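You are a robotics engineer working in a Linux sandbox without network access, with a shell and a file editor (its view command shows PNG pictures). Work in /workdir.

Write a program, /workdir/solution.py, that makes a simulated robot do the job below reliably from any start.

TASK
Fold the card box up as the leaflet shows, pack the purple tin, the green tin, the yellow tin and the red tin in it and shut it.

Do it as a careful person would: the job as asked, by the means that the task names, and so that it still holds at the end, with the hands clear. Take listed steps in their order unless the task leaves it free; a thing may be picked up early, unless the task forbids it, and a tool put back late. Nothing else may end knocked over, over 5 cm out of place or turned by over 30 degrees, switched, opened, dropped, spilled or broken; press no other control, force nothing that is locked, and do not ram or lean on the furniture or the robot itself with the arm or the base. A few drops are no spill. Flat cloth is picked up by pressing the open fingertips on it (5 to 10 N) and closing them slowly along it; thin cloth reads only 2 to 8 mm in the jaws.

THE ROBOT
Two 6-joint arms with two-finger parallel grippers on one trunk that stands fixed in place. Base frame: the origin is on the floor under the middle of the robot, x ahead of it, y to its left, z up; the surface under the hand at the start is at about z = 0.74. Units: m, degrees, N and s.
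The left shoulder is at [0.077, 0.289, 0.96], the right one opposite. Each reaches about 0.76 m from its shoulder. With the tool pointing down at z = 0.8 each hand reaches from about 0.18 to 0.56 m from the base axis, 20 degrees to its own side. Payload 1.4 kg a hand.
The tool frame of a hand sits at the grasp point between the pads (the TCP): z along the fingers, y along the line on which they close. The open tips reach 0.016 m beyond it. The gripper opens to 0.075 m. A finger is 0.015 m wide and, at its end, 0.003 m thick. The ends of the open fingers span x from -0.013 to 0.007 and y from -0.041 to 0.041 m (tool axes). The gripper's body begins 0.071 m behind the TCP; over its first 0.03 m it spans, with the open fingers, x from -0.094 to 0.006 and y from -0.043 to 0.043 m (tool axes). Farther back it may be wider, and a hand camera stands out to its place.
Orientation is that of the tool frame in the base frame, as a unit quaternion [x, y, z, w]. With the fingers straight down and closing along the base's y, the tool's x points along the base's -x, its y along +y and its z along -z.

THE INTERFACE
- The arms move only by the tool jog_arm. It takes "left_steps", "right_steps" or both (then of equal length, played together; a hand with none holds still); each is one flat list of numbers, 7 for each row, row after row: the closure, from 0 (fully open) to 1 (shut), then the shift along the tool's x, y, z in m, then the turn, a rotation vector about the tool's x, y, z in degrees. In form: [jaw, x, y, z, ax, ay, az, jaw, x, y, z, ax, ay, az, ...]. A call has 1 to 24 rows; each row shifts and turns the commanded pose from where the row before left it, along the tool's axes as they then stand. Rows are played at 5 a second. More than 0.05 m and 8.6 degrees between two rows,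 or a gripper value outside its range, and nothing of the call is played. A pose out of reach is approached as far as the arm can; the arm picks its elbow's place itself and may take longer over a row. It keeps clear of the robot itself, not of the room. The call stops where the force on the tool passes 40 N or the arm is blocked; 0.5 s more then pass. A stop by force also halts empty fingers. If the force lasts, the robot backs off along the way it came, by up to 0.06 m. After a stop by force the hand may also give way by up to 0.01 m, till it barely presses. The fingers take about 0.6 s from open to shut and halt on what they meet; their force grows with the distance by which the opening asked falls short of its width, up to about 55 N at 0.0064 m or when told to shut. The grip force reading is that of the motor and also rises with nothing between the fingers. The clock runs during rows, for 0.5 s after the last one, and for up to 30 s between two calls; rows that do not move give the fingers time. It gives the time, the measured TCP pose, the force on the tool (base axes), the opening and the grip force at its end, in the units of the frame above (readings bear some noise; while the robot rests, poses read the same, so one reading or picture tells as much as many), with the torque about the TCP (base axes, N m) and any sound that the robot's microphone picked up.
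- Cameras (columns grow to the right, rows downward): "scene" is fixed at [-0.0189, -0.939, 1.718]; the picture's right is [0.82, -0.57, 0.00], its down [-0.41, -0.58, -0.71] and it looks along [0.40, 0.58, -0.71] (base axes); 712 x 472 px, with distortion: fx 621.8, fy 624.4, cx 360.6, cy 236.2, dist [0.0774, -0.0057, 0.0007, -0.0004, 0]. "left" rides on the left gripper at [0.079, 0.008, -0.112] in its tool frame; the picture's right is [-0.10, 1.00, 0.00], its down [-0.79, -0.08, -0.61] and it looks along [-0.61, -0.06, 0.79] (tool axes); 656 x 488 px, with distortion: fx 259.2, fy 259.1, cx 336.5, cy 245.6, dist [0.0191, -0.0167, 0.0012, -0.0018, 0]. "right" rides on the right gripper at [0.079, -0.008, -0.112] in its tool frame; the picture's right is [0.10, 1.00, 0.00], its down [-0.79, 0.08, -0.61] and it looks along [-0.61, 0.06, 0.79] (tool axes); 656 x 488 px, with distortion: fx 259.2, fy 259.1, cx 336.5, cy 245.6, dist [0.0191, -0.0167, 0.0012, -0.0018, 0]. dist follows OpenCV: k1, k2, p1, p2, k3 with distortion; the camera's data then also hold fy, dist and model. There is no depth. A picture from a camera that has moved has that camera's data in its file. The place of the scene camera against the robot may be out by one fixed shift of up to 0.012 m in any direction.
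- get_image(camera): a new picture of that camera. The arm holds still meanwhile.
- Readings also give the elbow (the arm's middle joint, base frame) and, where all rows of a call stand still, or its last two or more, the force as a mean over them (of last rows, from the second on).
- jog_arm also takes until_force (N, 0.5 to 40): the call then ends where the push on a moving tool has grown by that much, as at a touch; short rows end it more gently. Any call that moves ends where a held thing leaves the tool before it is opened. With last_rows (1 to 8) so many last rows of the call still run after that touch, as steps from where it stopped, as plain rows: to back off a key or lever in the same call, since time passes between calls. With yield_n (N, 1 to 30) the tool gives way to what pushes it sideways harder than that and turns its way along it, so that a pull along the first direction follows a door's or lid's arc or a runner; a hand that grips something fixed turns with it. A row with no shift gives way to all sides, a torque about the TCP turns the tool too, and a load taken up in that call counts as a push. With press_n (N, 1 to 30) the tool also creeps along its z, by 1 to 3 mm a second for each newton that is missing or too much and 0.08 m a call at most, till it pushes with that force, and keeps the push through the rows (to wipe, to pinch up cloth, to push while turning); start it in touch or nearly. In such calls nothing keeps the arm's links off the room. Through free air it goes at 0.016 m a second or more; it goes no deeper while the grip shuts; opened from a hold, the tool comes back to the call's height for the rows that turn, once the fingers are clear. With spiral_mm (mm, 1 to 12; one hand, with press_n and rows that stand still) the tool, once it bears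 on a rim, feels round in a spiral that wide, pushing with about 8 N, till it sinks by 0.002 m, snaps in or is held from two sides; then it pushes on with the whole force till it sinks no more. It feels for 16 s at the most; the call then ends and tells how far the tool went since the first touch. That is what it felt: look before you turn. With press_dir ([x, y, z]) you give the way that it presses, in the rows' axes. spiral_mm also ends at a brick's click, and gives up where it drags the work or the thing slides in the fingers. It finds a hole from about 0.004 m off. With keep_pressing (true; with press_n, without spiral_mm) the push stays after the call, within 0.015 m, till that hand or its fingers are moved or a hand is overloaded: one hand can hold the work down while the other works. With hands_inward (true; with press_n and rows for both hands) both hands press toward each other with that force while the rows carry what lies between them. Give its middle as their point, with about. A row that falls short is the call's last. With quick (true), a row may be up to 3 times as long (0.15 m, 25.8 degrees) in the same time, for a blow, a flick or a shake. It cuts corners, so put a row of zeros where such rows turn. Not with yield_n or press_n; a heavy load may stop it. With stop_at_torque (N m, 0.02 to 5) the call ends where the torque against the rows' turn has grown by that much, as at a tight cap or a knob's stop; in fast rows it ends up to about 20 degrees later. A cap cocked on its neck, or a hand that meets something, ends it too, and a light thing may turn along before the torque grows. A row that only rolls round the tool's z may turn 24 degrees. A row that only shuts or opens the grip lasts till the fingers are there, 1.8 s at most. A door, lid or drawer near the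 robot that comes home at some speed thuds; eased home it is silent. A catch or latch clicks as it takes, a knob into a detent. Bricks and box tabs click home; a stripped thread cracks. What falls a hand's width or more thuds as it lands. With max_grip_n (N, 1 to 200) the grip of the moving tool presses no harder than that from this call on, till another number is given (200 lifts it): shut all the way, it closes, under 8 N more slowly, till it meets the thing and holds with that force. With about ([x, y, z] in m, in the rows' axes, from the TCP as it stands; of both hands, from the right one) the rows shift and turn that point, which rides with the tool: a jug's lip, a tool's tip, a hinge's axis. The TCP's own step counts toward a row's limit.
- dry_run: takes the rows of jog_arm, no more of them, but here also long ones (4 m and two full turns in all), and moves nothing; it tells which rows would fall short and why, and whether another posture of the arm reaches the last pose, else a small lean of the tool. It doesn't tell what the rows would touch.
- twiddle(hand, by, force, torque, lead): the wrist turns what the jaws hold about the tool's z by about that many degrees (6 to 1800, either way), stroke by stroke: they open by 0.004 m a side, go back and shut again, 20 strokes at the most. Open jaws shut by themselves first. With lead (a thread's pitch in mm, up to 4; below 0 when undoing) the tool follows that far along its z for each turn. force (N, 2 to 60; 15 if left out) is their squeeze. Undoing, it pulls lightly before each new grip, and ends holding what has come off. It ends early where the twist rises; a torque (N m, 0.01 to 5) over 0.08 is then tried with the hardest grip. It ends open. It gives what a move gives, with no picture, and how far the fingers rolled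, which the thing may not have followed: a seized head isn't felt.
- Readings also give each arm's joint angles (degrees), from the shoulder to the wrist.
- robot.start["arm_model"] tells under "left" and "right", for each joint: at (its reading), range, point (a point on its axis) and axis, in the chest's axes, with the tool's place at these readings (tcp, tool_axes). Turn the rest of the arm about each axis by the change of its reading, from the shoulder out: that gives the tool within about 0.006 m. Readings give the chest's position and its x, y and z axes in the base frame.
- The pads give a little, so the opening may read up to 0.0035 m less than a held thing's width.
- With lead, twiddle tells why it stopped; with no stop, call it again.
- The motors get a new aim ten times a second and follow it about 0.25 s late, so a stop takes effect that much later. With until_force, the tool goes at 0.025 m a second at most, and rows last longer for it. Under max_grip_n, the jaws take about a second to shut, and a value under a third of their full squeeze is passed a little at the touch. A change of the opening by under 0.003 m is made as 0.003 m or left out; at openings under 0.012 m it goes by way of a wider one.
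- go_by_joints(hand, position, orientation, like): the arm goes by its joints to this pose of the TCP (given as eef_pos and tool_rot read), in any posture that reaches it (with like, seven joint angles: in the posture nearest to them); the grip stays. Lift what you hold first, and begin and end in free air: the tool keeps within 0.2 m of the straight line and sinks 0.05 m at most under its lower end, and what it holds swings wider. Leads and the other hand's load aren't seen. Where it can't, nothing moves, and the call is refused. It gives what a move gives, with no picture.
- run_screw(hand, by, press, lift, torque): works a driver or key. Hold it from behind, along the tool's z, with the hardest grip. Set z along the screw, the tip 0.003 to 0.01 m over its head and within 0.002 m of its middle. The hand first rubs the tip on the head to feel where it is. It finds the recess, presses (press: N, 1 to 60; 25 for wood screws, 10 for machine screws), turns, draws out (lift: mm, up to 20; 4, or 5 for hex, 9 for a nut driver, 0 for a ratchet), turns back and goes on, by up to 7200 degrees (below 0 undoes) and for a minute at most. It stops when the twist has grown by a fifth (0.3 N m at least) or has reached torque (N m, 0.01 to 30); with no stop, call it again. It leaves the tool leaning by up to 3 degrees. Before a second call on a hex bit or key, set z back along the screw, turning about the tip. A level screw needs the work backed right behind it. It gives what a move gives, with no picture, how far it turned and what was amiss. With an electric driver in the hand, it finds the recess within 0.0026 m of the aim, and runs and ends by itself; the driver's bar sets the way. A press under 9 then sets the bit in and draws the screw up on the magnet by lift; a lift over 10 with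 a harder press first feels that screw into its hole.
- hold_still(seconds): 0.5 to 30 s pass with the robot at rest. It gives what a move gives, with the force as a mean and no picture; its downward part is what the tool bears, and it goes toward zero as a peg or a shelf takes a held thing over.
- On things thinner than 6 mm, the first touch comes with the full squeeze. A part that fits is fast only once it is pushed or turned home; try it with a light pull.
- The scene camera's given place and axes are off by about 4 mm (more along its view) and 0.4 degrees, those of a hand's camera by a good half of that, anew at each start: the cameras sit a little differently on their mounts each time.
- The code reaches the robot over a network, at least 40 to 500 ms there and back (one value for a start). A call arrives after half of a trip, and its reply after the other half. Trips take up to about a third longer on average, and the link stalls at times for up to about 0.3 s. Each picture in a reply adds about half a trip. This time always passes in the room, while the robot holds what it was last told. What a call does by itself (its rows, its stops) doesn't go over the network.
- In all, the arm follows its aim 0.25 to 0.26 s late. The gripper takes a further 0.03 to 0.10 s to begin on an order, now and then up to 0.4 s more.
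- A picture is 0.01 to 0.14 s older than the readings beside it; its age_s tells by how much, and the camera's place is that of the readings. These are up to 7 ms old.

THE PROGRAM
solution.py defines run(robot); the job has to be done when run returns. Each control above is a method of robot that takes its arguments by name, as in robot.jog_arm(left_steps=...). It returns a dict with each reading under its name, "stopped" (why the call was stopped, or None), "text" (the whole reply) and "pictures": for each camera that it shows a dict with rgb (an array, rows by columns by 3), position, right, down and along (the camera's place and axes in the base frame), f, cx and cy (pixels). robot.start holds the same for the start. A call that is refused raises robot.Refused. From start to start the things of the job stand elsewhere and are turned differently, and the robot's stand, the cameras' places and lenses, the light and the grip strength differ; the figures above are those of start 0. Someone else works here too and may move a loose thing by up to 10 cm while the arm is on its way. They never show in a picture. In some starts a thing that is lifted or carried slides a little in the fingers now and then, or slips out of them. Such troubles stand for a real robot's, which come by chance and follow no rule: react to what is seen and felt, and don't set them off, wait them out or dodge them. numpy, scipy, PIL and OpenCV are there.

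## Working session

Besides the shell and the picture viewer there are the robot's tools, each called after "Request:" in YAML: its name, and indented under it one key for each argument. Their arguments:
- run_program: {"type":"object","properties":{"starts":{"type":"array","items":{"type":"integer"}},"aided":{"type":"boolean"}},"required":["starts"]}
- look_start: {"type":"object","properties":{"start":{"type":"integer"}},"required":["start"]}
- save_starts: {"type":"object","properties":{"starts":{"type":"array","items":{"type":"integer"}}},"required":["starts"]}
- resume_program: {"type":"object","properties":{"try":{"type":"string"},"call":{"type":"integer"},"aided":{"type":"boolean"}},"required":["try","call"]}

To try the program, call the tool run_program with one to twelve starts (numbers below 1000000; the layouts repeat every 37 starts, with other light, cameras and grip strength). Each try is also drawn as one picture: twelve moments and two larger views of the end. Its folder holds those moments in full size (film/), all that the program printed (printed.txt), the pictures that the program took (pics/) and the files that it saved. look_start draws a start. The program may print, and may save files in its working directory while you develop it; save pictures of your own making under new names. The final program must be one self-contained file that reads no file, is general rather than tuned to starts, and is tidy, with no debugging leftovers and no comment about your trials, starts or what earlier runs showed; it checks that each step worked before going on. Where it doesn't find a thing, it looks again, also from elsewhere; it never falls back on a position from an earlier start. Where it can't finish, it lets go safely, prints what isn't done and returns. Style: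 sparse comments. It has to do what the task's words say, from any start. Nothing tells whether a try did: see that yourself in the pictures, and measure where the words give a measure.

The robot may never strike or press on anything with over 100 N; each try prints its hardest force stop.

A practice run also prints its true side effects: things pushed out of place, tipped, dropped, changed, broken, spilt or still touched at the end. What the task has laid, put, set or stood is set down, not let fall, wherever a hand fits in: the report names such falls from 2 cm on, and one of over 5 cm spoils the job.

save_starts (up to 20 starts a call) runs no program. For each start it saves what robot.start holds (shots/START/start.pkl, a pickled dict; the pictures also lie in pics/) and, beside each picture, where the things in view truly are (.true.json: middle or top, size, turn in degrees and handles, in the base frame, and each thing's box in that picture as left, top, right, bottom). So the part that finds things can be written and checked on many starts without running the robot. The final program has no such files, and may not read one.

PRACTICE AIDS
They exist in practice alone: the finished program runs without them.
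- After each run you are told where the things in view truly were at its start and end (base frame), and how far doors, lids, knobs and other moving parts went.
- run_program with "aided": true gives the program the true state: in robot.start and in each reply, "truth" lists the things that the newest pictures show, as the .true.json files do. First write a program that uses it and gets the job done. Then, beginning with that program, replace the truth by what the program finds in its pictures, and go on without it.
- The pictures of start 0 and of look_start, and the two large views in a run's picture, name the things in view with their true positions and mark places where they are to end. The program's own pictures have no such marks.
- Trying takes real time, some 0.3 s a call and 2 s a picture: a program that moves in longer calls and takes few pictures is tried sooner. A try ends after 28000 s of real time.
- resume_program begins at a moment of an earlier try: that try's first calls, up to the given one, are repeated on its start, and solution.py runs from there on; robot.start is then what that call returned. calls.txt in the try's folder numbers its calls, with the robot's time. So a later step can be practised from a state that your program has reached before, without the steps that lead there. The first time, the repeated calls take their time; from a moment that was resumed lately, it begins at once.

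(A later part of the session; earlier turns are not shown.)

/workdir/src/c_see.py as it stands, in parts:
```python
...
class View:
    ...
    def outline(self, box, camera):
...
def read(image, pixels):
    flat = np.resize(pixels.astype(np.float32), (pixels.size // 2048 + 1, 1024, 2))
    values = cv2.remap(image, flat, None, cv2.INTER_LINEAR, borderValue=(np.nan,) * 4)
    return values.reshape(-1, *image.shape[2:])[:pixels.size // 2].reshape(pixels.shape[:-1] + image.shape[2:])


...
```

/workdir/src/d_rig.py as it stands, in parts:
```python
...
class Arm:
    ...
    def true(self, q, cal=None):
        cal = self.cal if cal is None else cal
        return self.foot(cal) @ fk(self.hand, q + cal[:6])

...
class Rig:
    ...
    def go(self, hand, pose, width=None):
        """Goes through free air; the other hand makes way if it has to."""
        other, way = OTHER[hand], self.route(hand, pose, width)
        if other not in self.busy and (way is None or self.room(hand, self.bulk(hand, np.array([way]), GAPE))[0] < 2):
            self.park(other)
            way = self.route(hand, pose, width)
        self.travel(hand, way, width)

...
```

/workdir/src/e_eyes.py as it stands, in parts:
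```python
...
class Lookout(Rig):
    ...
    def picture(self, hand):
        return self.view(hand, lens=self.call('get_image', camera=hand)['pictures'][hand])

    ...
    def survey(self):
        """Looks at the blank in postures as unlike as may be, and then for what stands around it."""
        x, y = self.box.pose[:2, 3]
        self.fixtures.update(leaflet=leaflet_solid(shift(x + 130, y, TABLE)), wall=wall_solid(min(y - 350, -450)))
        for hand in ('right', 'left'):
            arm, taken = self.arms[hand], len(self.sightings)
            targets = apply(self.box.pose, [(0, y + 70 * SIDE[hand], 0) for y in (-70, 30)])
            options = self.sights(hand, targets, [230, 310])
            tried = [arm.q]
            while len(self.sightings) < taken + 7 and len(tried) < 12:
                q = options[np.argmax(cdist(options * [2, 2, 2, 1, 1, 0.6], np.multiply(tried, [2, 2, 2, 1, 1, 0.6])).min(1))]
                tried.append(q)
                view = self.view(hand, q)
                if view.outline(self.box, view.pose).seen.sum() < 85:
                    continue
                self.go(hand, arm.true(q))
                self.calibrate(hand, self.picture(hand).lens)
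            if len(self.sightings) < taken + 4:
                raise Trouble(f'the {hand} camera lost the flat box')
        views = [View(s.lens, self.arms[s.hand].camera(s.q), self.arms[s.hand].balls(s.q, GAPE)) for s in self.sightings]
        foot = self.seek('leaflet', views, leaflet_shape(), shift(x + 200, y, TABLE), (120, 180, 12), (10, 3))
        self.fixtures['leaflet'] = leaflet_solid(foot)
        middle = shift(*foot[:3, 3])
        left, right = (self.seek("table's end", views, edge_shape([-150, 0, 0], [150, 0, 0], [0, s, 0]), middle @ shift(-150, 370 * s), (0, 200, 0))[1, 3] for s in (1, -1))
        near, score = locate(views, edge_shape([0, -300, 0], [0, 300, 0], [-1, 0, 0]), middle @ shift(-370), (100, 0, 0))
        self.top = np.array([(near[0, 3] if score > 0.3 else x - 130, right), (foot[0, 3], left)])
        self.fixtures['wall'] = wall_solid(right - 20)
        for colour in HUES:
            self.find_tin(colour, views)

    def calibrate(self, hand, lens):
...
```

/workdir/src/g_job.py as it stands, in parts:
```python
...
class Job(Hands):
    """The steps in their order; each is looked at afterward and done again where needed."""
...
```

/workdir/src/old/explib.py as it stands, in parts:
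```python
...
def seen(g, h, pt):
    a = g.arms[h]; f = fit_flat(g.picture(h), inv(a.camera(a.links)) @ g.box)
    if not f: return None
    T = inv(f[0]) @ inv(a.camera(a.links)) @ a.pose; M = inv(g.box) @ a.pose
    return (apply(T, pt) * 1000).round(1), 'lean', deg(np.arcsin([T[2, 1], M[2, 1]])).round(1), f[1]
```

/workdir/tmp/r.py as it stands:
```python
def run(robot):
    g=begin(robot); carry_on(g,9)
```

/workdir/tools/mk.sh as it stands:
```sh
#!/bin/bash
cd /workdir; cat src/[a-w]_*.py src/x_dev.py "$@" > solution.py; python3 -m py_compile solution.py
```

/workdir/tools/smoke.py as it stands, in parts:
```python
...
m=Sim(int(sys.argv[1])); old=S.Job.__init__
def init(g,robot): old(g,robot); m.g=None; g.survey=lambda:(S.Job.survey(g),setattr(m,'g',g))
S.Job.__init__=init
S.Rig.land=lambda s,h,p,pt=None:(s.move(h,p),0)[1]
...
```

```bash
cd /workdir && python3 - <<'E'
s=open('src/e_eyes.py').read()
a=s.index("            tried = [arm.q]"); b=s.index("            if len(self.sightings) < taken + 4")
s=s[:a]+'''            tried, scale = [arm.q], np.array([2, 2, 2, 1, 1, 0.6])
            while len(self.sightings) < taken + 7 and len(tried) < 12 and len(options):
                i = np.argmax(cdist(options * scale, tried * scale).min(1))
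                q, options = options[i], np.delete(options, i, 0)
                view = self.view(hand, q)
                if view.outline(self.box, view.pose).seen.sum() > 90:
                    tried.append(q)
                    self.go(hand, arm.true(q))
                    self.calibrate(hand, self.picture(hand).lens)
'''+s[b:]
open('src/e_eyes.py','w').write(s)
s=open('tools/smoke.py').read()
s=s.replace("def init(g,robot): old(g,robot); m.g=None; g.survey=lambda:(S.Job.survey(g),setattr(m,'g',g))\nS.Job.__init__=init","sv=S.Job.survey\ndef survey(g): sv(g); m.g=g\nS.Job.survey=survey")
open('tools/smoke.py','w').write(s)
E
tools/mk.sh tmp/r.py; export OMP_NUM_THREADS=1; time python3 tools/smoke.py 1 2>&1 | cut -c1-200 | grep -v "cal \|seek\|check\|plan\|hold\|  v " | head -60
```

```text
gauge [-1.2  0.1  0.   0.   0.   0.1] {'purple': [1.0, -2.0], 'green': [-1.0, -2.0], 'yellow': [-2.0, -1.0], 'red': [-2.0, -2.0]}
box [371. -68.] -10 top [[169.0, -422.0], [529.0, 318.0]]
== fold the near side
  look #40 right 50/53 fix [-0.3 -0.5 -0.3] d(-0 1 -0.0) 
  u -18.8 [0. 0.] d(-0 1 -0.0) 
  inspect #49 right 121/143 33/34 fix [ 0.2  0.2 -0.4] d(-0 0 0.0) ns=20/0
== fold the near side
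  look #51 right 79/81 fix [-0.3 -0.3 -0.3] d(-0 1 -0.1) ns=20/0
  over d(-0 1 -0.1) ns=0
  inspect #64 right 121/147 35/44 fix [-0.1  0.1 -0.5] d(-0 1 0.0) ns=89/0
== fold the far side
  look #66 right 57/71 fix [ 0.4 -0.1 -0.7] d(-0 0 0.1) ns=89/0
  u -17.6 [0. 0.] d(-0 0 0.1) ns=0
  inspect #75 right 70/73 43/44 fix [ 0.4  0.3 -0.7] d(-1 -0 -0.0) ns=89/0 fs=19/0
== fold the far side
  look #77 right 62/73 fix [-0.8  0.1 -0.5] d(-0 -0 -0.0) ns=91/0 fs=19/0
  over d(-0 -0 -0.0) ns=0 fs=0
  inspect #91 left 148/211 38/69 fix [ 0.6 -0.1  0. ] d(-1 -0 -0.1) ns=92/0 fs=89/0
== fold the near front ear
  tilt [42] swing [0] cant [0]
  look #93 left 64/133 fix [-0.4 -0.1 -1.3] d(-1 -1 -0.5) ns=92/0 fs=89/0
  over d(-1 -0 -0.1) ns=0 fs=0
  inspect #104 left 89/167 7/23 fix [ 2.4  1.3 -1.3] d(-3 -2 0.5) ns=90/0 nfe=92/-0 fs=91/0
  inspect #107 left 87/114 16/23 fix [-1.2 -1.8 -0. ] d(0 2 -0.1) ns=93/0 nfe=89/-0 fs=90/0
== fold the far front ear
  tilt [42] swing [24] cant [0]
  look #109 left 65/147 fix [ 0.7 -0.7 -0.8] d(-1 2 -0.0) ns=93/0 nfe=89/-0 fs=91/0
  over d(0 2 -0.1) ns=0 nfe=-0 fs=0
  inspect #121 left 75/92 17/23 fix [0.5 0.5 0.4] d(-1 1 0.1) ns=94/0 nfe=88/-0 fs=91/0 ffe=90/-0
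== fold the front wall
  look #123 left 64/109 fix [ 0.2 -1.7 -1.2] d(-2 3 -0.1) ns=93/0 nfe=88/-0 fs=92/0 ffe=91/-0
  u -10.1 [0. 0.] d(-2 3 -0.1) ns=0 nfe=-0 fs=0 ffe=-0
  inspect #132 left 106/165 30/32 fix [-1.3  0.9 -1. ] d(-0 2 0.0) front=0/-0 top=5/-0 inner=7/-0 ns=94/0 nfe=89/-0 fs=93/0 ffe=92/-0
== fold the front wall
  look #134 left 138/231 fix [ 0.1  0.1 -0.7] d(-1 2 0.1) top=5/-0 inner=7/-0 ns=94/0 nfe=89/-0 fs=93/0 ffe=92/-0
  rolled w 0.0 d(-1 2 0.1) ns=0 nfe=-0 top=-0 inner=-0 fs=0 ffe=-0
  look #146 right 49/71 fix [-0.4  1.2 -0.3] d(-0 2 0.1) front=92/-0 top=60/-0 inner=120/-0 ns=91/0 nfe=90/-0 fs=90/0 ffe=90/-0
  pressed [-59.7 -70.8  -7. ] [0. 0. 0.] d(-0 2 0.1) ns=0 nfe=-0 front=-0 top=-0 inner=-0 fs=0 ffe=-0
  down 3 w 0.0 [ 0.  0. -0.] [0. 0. 0.] 
  down 6 w 0.0 [ 0.  0. -0.] [0. 0. 0.] 
  down 9 w 0.0 [ 0.  0. -0.] [0. 0. 0.] 
  down 12 w 0.0 [ 0.  0. -0.] [0. 0. 0.] 
  light 4 w 0.0 [0. 0. 0.]  d(-0 2 0.1) ns=0 nfe=-0 front=-0 top=-0 inner=-0 fs=0 ffe=-0
  light 7 w 0.0 [0. 0. 0.]  d(-0 2 0.1) ns=0 nfe=-0 front=-0 top=-0 inner=-0 fs=0 ffe=-0
  light 10 w 0.0 [0. 0. 0.]  d(-0 2 0.1) ns=0 nfe=-0 front=-0 top=-0 inner=-0 fs=0 ffe=-0
  inspect #170 right 57/113 26/69 fix [ 1.8  0.  -1.2] d(-2 1 -0.1) front=91/-0 top=95/-0 inner=91/-0 ns=89/0 nfe=90/-0 fs=91/0 ffe=90/-0
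  inspect #172 right 93/150 29/80 fix [-0.1  1.7 -0.3] d(0 0 0.0) front=92/-0 top=94/-0 inner=89/-0 ns=91/0 nfe=90/-0 fs=90/0 ffe=90/-0
  inspect #174 left 56/105 31/80 fix [ 0.4  0.3 -0.4] d(-1 2 -0.1) front=90/-0 top=95/-0 inner=90/-0 ns=91/0 nfe=90/-0 fs=91/0 ffe=90/-0
  inspect #178 right 82/85 20/21 fix [0.6 2.6 0.2] d(-0 -0 0.1) front=-1/-0 top=-1/-0 inner=-1/-0 ns=92/0 nfe=90/-0 fs=91/0 ffe=90/-0
== fold the front wall
  look #180 left 59/104 fix [-0.4 -3.2 -0.8] d(-1 3 -0.2) ns=92/0 nfe=90/-0 fs=92/0 ffe=91/-0
  u -9.2 [0. 0.] d(-1 3 -0.2) ns=0 nfe=-0 fs=0 ffe=-0
  inspect #189 left 106/167 30/31 fix [-0.7  0.6 -0.9] d(-0 2 -0.0) front=0/-0 top=4/-0 inner=7/-0 ns=92/0 nfe=91/-0 fs=92/0 ffe=92/-0
== fold the front wall
  look #191 left 146/235 fix [ 0.2  0.1 -0.7] d(-1 2 0.1) top=5/-0 inner=7/-0 ns=93/0 nfe=91/-0 fs=93/0 ffe=92/-0
  rolled w 0.0 d(-1 2 0.1) ns=0 nfe=-0 top=-0 inner=-0 fs=0 ffe=-0
  look #204 right 49/71 fix [-0.4  1.1 -0.3] d(-0 2 0.1) front=92/-0 top=60/-0 inner=120/-0 ns=91/0 nfe=90/-0 fs=90/0 ffe=90/-0
  pressed [-59.8 -71.1  -7.2] [0. 0. 0.] d(-0 2 0.1) ns=0 nfe=-0 front=-0 top=-0 inner=-0 fs=0 ffe=-0
  down 3 w 0.0 [ 0.  0. -0.] [0. 0. 0.] 
  down 6 w 0.0 [ 0.  0. -0.] [0. 0. 0.] 
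real	1m43.975s
user	1m18.267s
sys	0m0.414s
```

```bash
cd /workdir; ls; cat tmp/plan_all.txt; ps aux | grep python | head
```

```text
__pycache__
pics
runs
shots
solution.py
src
start0
tmp
tools
 0 478 -191  -8 lf211 | FS:1.0c1.4 FFE! pT:0.4c1.0 TH:0.9c3.8 FW:0.5c99.9 BW! NW! FW! T! BW! GT:0.4 YT! RT! L!
 1 372  -68 -10 lf160 | FS:0.2 TH:0.8c1.2 NW! T! T:0.4c9.9 GT:0.3 L!
 2 325  -47  11 lf216 | NS! NFE! pT:0.3 FW! PT:0.1 GT:0.3 L!
 3 369 -141   4 lf170 | FS:0.4 TH:0.2c1.2 NW! FW! T! RT:0.2 L!
 4 363   25  -3 lf220 | pT:0.3 FW! GT:0.3 RT:0.3
 5 301 -160  -5 lf230 | NS! FW! NBE! NW! T! T! PT:0.1 RT! L!
 6 404 -185 -19 lf181 | pT:0.4 FW! NW! FW! T! RT! L!
 7 437    1  -1 lf193 | pFS:0.4 pT:0.3 TH:0.1c2.6 FW:0.3 GT:0.3 RT:0.3 L!
 8 342  -68 -23 lf187 | NS! TH:1.0c1.2 NBE! NW! T! T:0.2c1.2 PT:0.1 GT:0.2 L!
 9 436 -162  -1 lf143 | FS! FS! TH:1.0c1.3 NW! FW! pT:0.1 T! GT:0.3 YT:0.3 RT! L!
10 465 -159  18 lf233 | FS! FS:0.8c10.2 TH:0.7c1.3 FBE:0.9c1.2 BW! NW! FW! FW! T! BW! PT:0.4 GT! YT:0.3 RT! L!
11 396 -121  11 lf177 | TH:0.7c1.0 NW! pFW:0.1 FW! pT:0.2 T! GT:0.4 RT:0.2 L!
12 255  -97  -8 lf233 | NS! NFE! pT:0.3 FW! NBE! NW! T! T! PT:0.1 GT:0.3 YT:0.3 L!
13 387 -195  -7 lf207 | TH:1.0c1.3 NW! FW! T! GT:0.4 YT:0.3 RT! L!
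14 420  -63  -4 lf223 | pT:0.2 TH:0.4c2.9 FW:0.4 GT:0.4 RT:0.4 L!
15 500  -54  -1 lf140 | FS! FS! TH:0.2c1.8 NW! FW! FW! T! GT! RT:0.3 L!
16 389  -22 -12 lf194 | TH:0.8c1.9 GT:0.3 RT:0.3 L!
17 355  -48 -21 lf230 | NS:0.4 TH:1.1c1.4 NBE:0.2 NW! T! T:0.1c9.6 GT:0.2 L!
18 310 -141 -30 lf229 | pNS:0.4 NS! TH:1.0c1.2 NBE! NW! T! T! L!
19 428 -162 -11 lf200 | TH:1.0c1.5 NW! FW! pT:0.1 T! GT:0.3 YT:0.3 RT! L!
20 366 -117   4 lf167 | FS:0.4 TH:0.1c2.3 FW:0.4 FW! GT:0.4 L!
21 358  -96 -21 lf217 | NS:0.4 TH:1.2c1.4 NBE:0.3 NW! T! T:0.1c9.6 GT:0.4 RT:0.4 L!
22 450 -247 -10 lf177 | FS:1.0c1.0 FFE! pT:0.4c1.0 TH:0.9c2.0 BW! NW! FW! T! BW! GT:0.3 RT! L!
23 419 -160   1 lf223 | TH:1.0c1.2 NW! FW! pT:0.2 T! GT! YT:0.2 RT:0.3 L!
24 415 -230 -25 lf224 | NS:1.0c1.0 FFE! pT:0.4c1.0 TH:1.0c1.5 NW! FW! pT:0.3 T! YT:0.4 RT! L!
25 421 -101  -3 lf159 | FS:0.8c1.3 TH:1.0c2.1 RT:0.3 L!
26 433 -105 -10 lf209 | TH:0.5c1.4 NW! pT:0.4 T:0.6c1.5 GT! RT:0.3 L!
27 420 -230  -9 lf167 | TH:1.0c1.5 BW! NW! FW! T! BW! RT! L!
28 336 -103  -2 lf237 | NS:0.3c10.3 FW! NW! T:0.4c1.1 GT:0.4 RT:0.3 L!
29 426 -138  -2 lf160 | FS:0.6c1.4 pT:0.2 TH:0.9c2.9 FW:0.3 NW! FW! T! RT:0.3 L!
30 422 -243  11 lf160 | FS:0.2c1.2 pT:0.3 TH:1.0c3.1 FW:0.1 BW! NW! FW! FW! T! BW! GT:0.3 RT! L!
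31 394 -138 -12 lf200 | TH:1.0c1.1 NW! RT:0.3 L!
32 412 -102  -1 lf167 | FS:0.9c1.4 pT:0.2 FW! RT:0.3 L!
33 469 -107  10 lf223 | FS! FS:0.4c10.2 TH:0.4c1.2 NW! FW! FW! T! PT:0.4 GT! RT! L!
34 316 -121   4 lf223 | NS! NFE! pT:0.3 FW! NW:0.8c10.3 RT:0.3 L!
35 425 -126   0 lf217 | FW! NW! FW! T! GT:0.4 RT! L!
36 275  -42  -1 lf253 | NS! NFE! pT:0.3 FW! NBE! NW! pT:0.3 T:0.4 PT:0.4 GT:0.3 L!
agent     8179  0.0  0.0   4320  2660 ?        S    19:28   0:00 grep python
```

```bash
cd /workdir; wc -l src/*.py
```

```text
  205 src/a_kin.py
   98 src/b_box.py
  240 src/c_see.py
  303 src/d_rig.py
  200 src/e_eyes.py
  421 src/f_acts.py
   99 src/g_job.py
  103 src/x_dev.py
 1669 total
```

```bash
cd /workdir; cat src/a_kin.py src/b_box.py
```

```text
"""Folds the card box, packs the four tins and shuts the lid. Lengths are in mm, angles in degrees."""
import re
from collections import namedtuple
from contextlib import suppress
from functools import cached_property, partial

import cv2
import numpy as np
from scipy.optimize import least_squares
from scipy.sparse.csgraph import dijkstra
from scipy.spatial.distance import cdist
from scipy.spatial.transform import Rotation

HANDS = ('left', 'right')
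OTHER = {'left': 'right', 'right': 'left'}
SIDE = {'left': 1, 'right': -1}
TABLE = 740.0


class Trouble(Exception):
    pass


class Unreachable(Trouble):
    pass


# Poses are 4 x 4 matrices; most of these functions also take stacks of them.

def sin(a):
    return np.sin(np.radians(a))


def cos(a):
    return np.cos(np.radians(a))


def atan(y, x):
    return np.degrees(np.arctan2(y, x))


def shift(x=0.0, y=0.0, z=0.0):
    p = np.stack(np.broadcast_arrays(x, y, z), -1)
    T = np.tile(np.eye(4), p.shape[:-1] + (1, 1))
    T[..., :3, 3] = p
    return T


def turn(i, j, angle):
    T = np.tile(np.eye(4), np.shape(angle) + (1, 1))
    T[..., i, i] = T[..., j, j] = cos(angle)
    T[..., j, i], T[..., i, j] = sin(angle), -sin(angle)
    return T


def rx(angle):
    return turn(1, 2, angle)


def ry(angle):
    return turn(2, 0, angle)


def rz(angle):
    return turn(0, 1, angle)


inv, norm = np.linalg.inv, np.linalg.norm


def frame(R, p):
    T = shift(*p)
    T[:3, :3] = R
    return T


def twist(v):
    return frame(Rotation.from_rotvec(v[3:], degrees=True).as_matrix(), v[:3])


def untwist(T):
    return np.r_[T[:3, 3], Rotation.from_matrix(T[:3, :3]).as_rotvec(degrees=True)]


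def apply(T, points):
    points = np.asarray(points, float)
    out = np.atleast_2d(points) @ np.swapaxes(T[..., :3, :3], -1, -2) + T[..., None, :3, 3]
    return out[..., 0, :] if points.ndim == 1 else out


def flatten(T):
    return shift(T[0, 3], T[1, 3], TABLE) @ rz(yaw_of(T))


def grid(*axes):
    """All combinations of the values, one column for each axis."""
    return [a.reshape(-1, 1) for a in np.meshgrid(*axes, indexing='ij')]


def along(T, *vector):
    return (T[..., :3, :3] @ np.stack(np.broadcast_arrays(*vector), -1)[..., None].astype(float))[..., 0]


def placed(R, point):
    """Poses turned as R that have this point of the tool at R's origin."""
    return R @ shift(*np.moveaxis(-np.asarray(point, float), -1, 0))


def yaw_of(T):
    return atan(T[..., 1, 0], T[..., 0, 0])


DOWN = ry(180)


def ori(roll=0, tilt=0, toward=0):
    """Fingers down, rolled about the vertical, then the tips leaned by tilt toward a heading."""
    return rz(toward) @ ry(-tilt) @ rz(roll - toward) @ DOWN


# The arms. Joint angles are in the right arm's sense for both.

UPPER, FORE, FORE_BEND, WRIST = 264.0, np.hypot(245, 60), atan(60, 245), 74.0
TOOL = ry(90) @ shift(43.9, 0, 166.3)
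LOWEST = np.array([-148, -88, 2, -88, -88, -118])
HIGHEST = np.array([148, 118, 175, 88, 88, 118])
STIFFNESS = np.array([5760.0, 6110, 4890, 244, 244, 192])
STICTION = np.array([0.08, 0.2, 0.1, 0.4, 0.42, 0.5])
FLEX = np.array([0.25, 0.38, 0.38, 0.18, 0.18, 0.05])
GAPE = 75.0
TIP = np.array([0, 0, 16.0])


def shoulder(hand):
    return shift(60, 300 * SIDE[hand], 960)


def chain(hand, q):
    """The frame of each joint, and the tool's."""
    q = np.moveaxis(q, -1, 0)
    frames = [shoulder(hand) @ rz(q[0])]
    for link in (shift(20) @ ry(q[1]), shift(z=UPPER) @ ry(q[2]), shift(-60, 0, 245) @ ry(q[3] - 90),
                 shift(WRIST) @ rz(-q[4]), rx(q[5]), TOOL):
        frames.append(frames[-1] @ link)
    return frames


def fk(hand, q):
    return chain(hand, q)[-1]


def ik(hand, T):
    """Joint angles for a tool pose, and how far the wrist is within full stretch."""
    hub = inv(shoulder(hand)) @ T @ inv(TOOL)
    x, y, z = np.moveaxis(hub[..., :3, 3], -1, 0)
    yaw = atan(y, x)
    M = rz(-yaw) @ hub
    pitch = (atan(-M[..., 2, 0], M[..., 0, 0]) + 90) % 360 - 90
    swing = -np.degrees(np.arcsin(np.clip(M[..., 1, 0], -1, 1)))
    M = rz(swing) @ ry(-pitch) @ M
    r, z = np.hypot(x, y) - 20 - WRIST * cos(pitch), z + WRIST * sin(pitch)
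    bend = np.degrees(np.arccos(np.clip((r * r + z * z - UPPER ** 2 - FORE ** 2) / (2 * UPPER * FORE), -1, 1)))
    lift, elbow = atan(r, z) - atan(FORE * sin(bend), UPPER + FORE * cos(bend)), bend + FORE_BEND
    q = np.stack([yaw, lift, elbow, pitch + 90 - lift - elbow, swing, atan(M[..., 2, 1], M[..., 1, 1])], -1)
    return q, UPPER + FORE - np.hypot(r, z)


def compliance(hand, q, point):
    """How far each joint yields for each newton along x, y and z at a point of the tool."""
    frames = chain(hand, q)
    place = (frames[-1] @ shift(*np.moveaxis(point, -1, 0)))[..., :3, 3]
    levers = [sign * np.cross(F[..., :3, axis], place - F[..., :3, 3])
              for F, axis, sign in zip(frames, (2, 1, 1, 1, 2, 0), (1, 1, 1, 1, -1, 1))]
    return np.stack(levers, -2) / STIFFNESS[:, None]


def tool_pose(reply, hand):
    return frame(Rotation.from_quat(reply[hand + '_tool_rot']).as_matrix(), np.multiply(reply[hand + '_eef_pos'], 1000))


def camera_pose(picture):
    u, _, v = np.linalg.svd(np.array([picture['right'], picture['down'], picture['along']], float).T)
    return frame(u @ v, np.multiply(picture['position'], 1000))


# A hand as balls: x, y, z, radius, and with which finger (-1, 0, 1) the ball moves.
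FINGER = [(14, 1.8, (5, -1, -6)), (8, 2.5, (4.5, -4, -12)), (0, 3.2, (4, -7, -18)), (-9, 4.5, (2.5, -12, -26)),
          (-20, 6, (1, -12, -24, -36)), (-33, 8.5, (-1.5, -18, -34, -50)), (-52, 12, (-5, -28, -51, -74))]
BALLS = np.array([(x, s * r, z, r, s) for z, r, xs in FINGER for x in xs for s in (-1, 1)]
                 + [(x, y, -72 if y else -85, 14, 0) for x in (-7, -44, -81) for y in (-30, 0, 30)]
                 + [(-44, 0, z, 31, 0) for z in (-105, -135, -166)] + [(79, 0, -125, 22, 0), (35, 0, -115, 18, 0)])
RADII = np.r_[BALLS[:, 3], [42] * 3, [40] * 7]
FROM_TIP = np.r_[norm(BALLS[:, [0, 2]] - TIP[[0, 2]], axis=1), [200] * 10]
BULKY = RADII > 8
ON_FINGER = np.r_[BALLS[:, 4] != 0, [False] * 10]


def balls(hand, q, width):
    frames = chain(hand, q)
    tool = frames[-1]
    spread = (np.asarray(width)[..., None] / 2 * BALLS[:, 4])[..., None] * tool[..., None, :3, 1]
    wrist = apply(frames[3], [(WRIST, 0, 50), (35, 0, 50), (0, 0, 0)])
    fore = apply(frames[2], [(-60, 0, z) for z in (200, 150, 100, 50)] + [(0, 0, 0)])
    upper = apply(frames[1], [(0, 0, 200), (0, 0, 130)])
    return np.concatenate([apply(tool, BALLS[:, :3]) + spread, wrist, fore, upper], -2)


# The blank lying flat: origin under the middle of the base, y toward the front wall, card from z = 0 to 3.

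Panel = namedtuple('Panel', 'parent hinge heading outline')
CARD, WALL, TIN_RADIUS, TIN_HEIGHT, LEAFLET_LEAN = 3.0, 86.5, 27.5, 20.0, 19.0


def mirrored(half):
    return half + [(-x, y) for x, y in reversed(half)]


def blank():
    panels = {
        'base': Panel(None, (0, 0), 0, mirrored([(86.5, -86.5), (86.5, 86.5)])),
        'front': Panel('base', (0, 86.5), 90, mirrored([(88, 86.5), (88, 137.5)])),
        'top': Panel('front', (0, 137.5), 90, mirrored([(83, 137.5), (83, 144.4)])),
        'inner': Panel('top', (0, 144.4), 90, mirrored([(82, 144.4), (80.5, 194.5)])),
        'back': Panel('base', (0, -86.5), -90, mirrored([(88, -137.7), (88, -86.5)])),
        'lid': Panel('back', (0, -137.7), -90, mirrored([(81.7, -301), (81.7, -137.7)])),
        'tuck': Panel('lid', (0, -301), -90, mirrored([(65, -344.5), (76, -301)]))}
    ear = [(89.5, 83.2), (135.7, 83.2), (135.7, 124), (125.5, 143.4), (89.5, 143.4)]
    wing = [(81.7, -294.5), (124.3, -279.5), (124.3, -191), (120, -183), (113, -170), (104, -159), (93, -149), (81.7, -144)]
    for s, end in ((-1, 'near '), (1, 'far ')):
        heading = 90 - 90 * s
        for name, parent, hinge, out, outline in (
                ('side', 'base', (86.5, 0), heading, [(86.5, -83.5), (137.7, -83.5), (137.7, 83.5), (86.5, 83.5)]),
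                ('front ear', end + 'side', (112.6, 83.2), 90, ear),
                ('back ear', end + 'side', (112.6, -83.2), -90, [(x, -y) for x, y in reversed(ear)]),
                ('wing', 'lid', (81.7, -235), heading, wing)):
            panels[end + name] = Panel(parent, (s * hinge[0], hinge[1]), out, [(s * x, y) for x, y in outline[::s]])
    return panels


PANELS = blank()
CREASES = {name: shift(*p.hinge, CARD / 2) @ rz(p.heading) for name, p in PANELS.items()}
LENGTHS = {name: apply(inv(CREASES[name]), np.c_[p.outline, np.zeros(len(p.outline))])[:, 0].max() for name, p in PANELS.items()}
Solid = namedtuple('Solid', 'pose half rounding')


def family(*names):
    """These panels and all that hang on them."""
    children = [name for name, panel in PANELS.items() if panel.parent in names]
    return names + (family(*children) if children else ())


class Box:
    def __init__(self, pose, angles=None):
        self.pose = pose
        self.angles = {name: 0.0 for name in PANELS} | (angles or {})

    def but(self, angles):
        return Box(self.pose, self.angles | angles)

    def pick(self, index):
        """Of angles that differ between ways and along them, the indexed part."""
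        return Box(self.pose, {name: np.atleast_2d(a)[index if len(np.atleast_2d(a)) > 1 else (slice(None),) + index[1:]] if np.ndim(a) else a
                               for name, a in self.angles.items()})

    def panel(self, name):
        """Takes a panel's points from the flat blank to where they are now."""
        if name is None:
            return self.pose
        return self.crease(name) @ ry(-np.asarray(self.angles[name])) @ inv(CREASES[name])

    def crease(self, name):
        """On the crease: x outward in the plane of the panel it hangs on, z to the side that it folds to."""
        return self.panel(PANELS[name].parent) @ CREASES[name]

    def solids(self):
        out = {}
        for name, panel in PANELS.items():
            low, high = np.min(panel.outline, 0), np.max(panel.outline, 0)
            out[name] = Solid(self.panel(name) @ shift(*(low + high) / 2, CARD / 2), np.r_[high - low, CARD] / 2, 0)
        return out


def distance(solid, points):
    d = np.abs(apply(inv(solid.pose), points)) - solid.half
    across = np.hypot(np.maximum(d[..., 0], 0), np.maximum(d[..., 1], 0)) - solid.rounding
    return np.hypot(np.maximum(across, 0), np.maximum(d[..., 2], 0)) + np.minimum(np.maximum(across, d[..., 2]), 0)


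def tin_solid(place):
    return Solid(shift(*place[:2], place[2] + TIN_HEIGHT / 2), np.array([0, 0, TIN_HEIGHT / 2]), TIN_RADIUS)


def leaflet_solid(foot):
    return Solid(foot @ ry(LEAFLET_LEAN) @ shift(40, 0, 140), np.array([40, 230, 141]), 0)


def wall_solid(y):
    """Keeps the arm from what stands beyond the table's right end."""
    return Solid(shift(370, y - 200, 1000), np.array([600, 200, 500]), 0)


BOARD = Solid(shift(0, 0, 858), np.array([165, 480, 40]), 0)
FIXTURES = {'table': Solid(shift(400, 0, TABLE - 100), np.array([2000, 2000, 100]), 0), 'board': BOARD._replace(half=BOARD.half - [20, 0, 0])}
```

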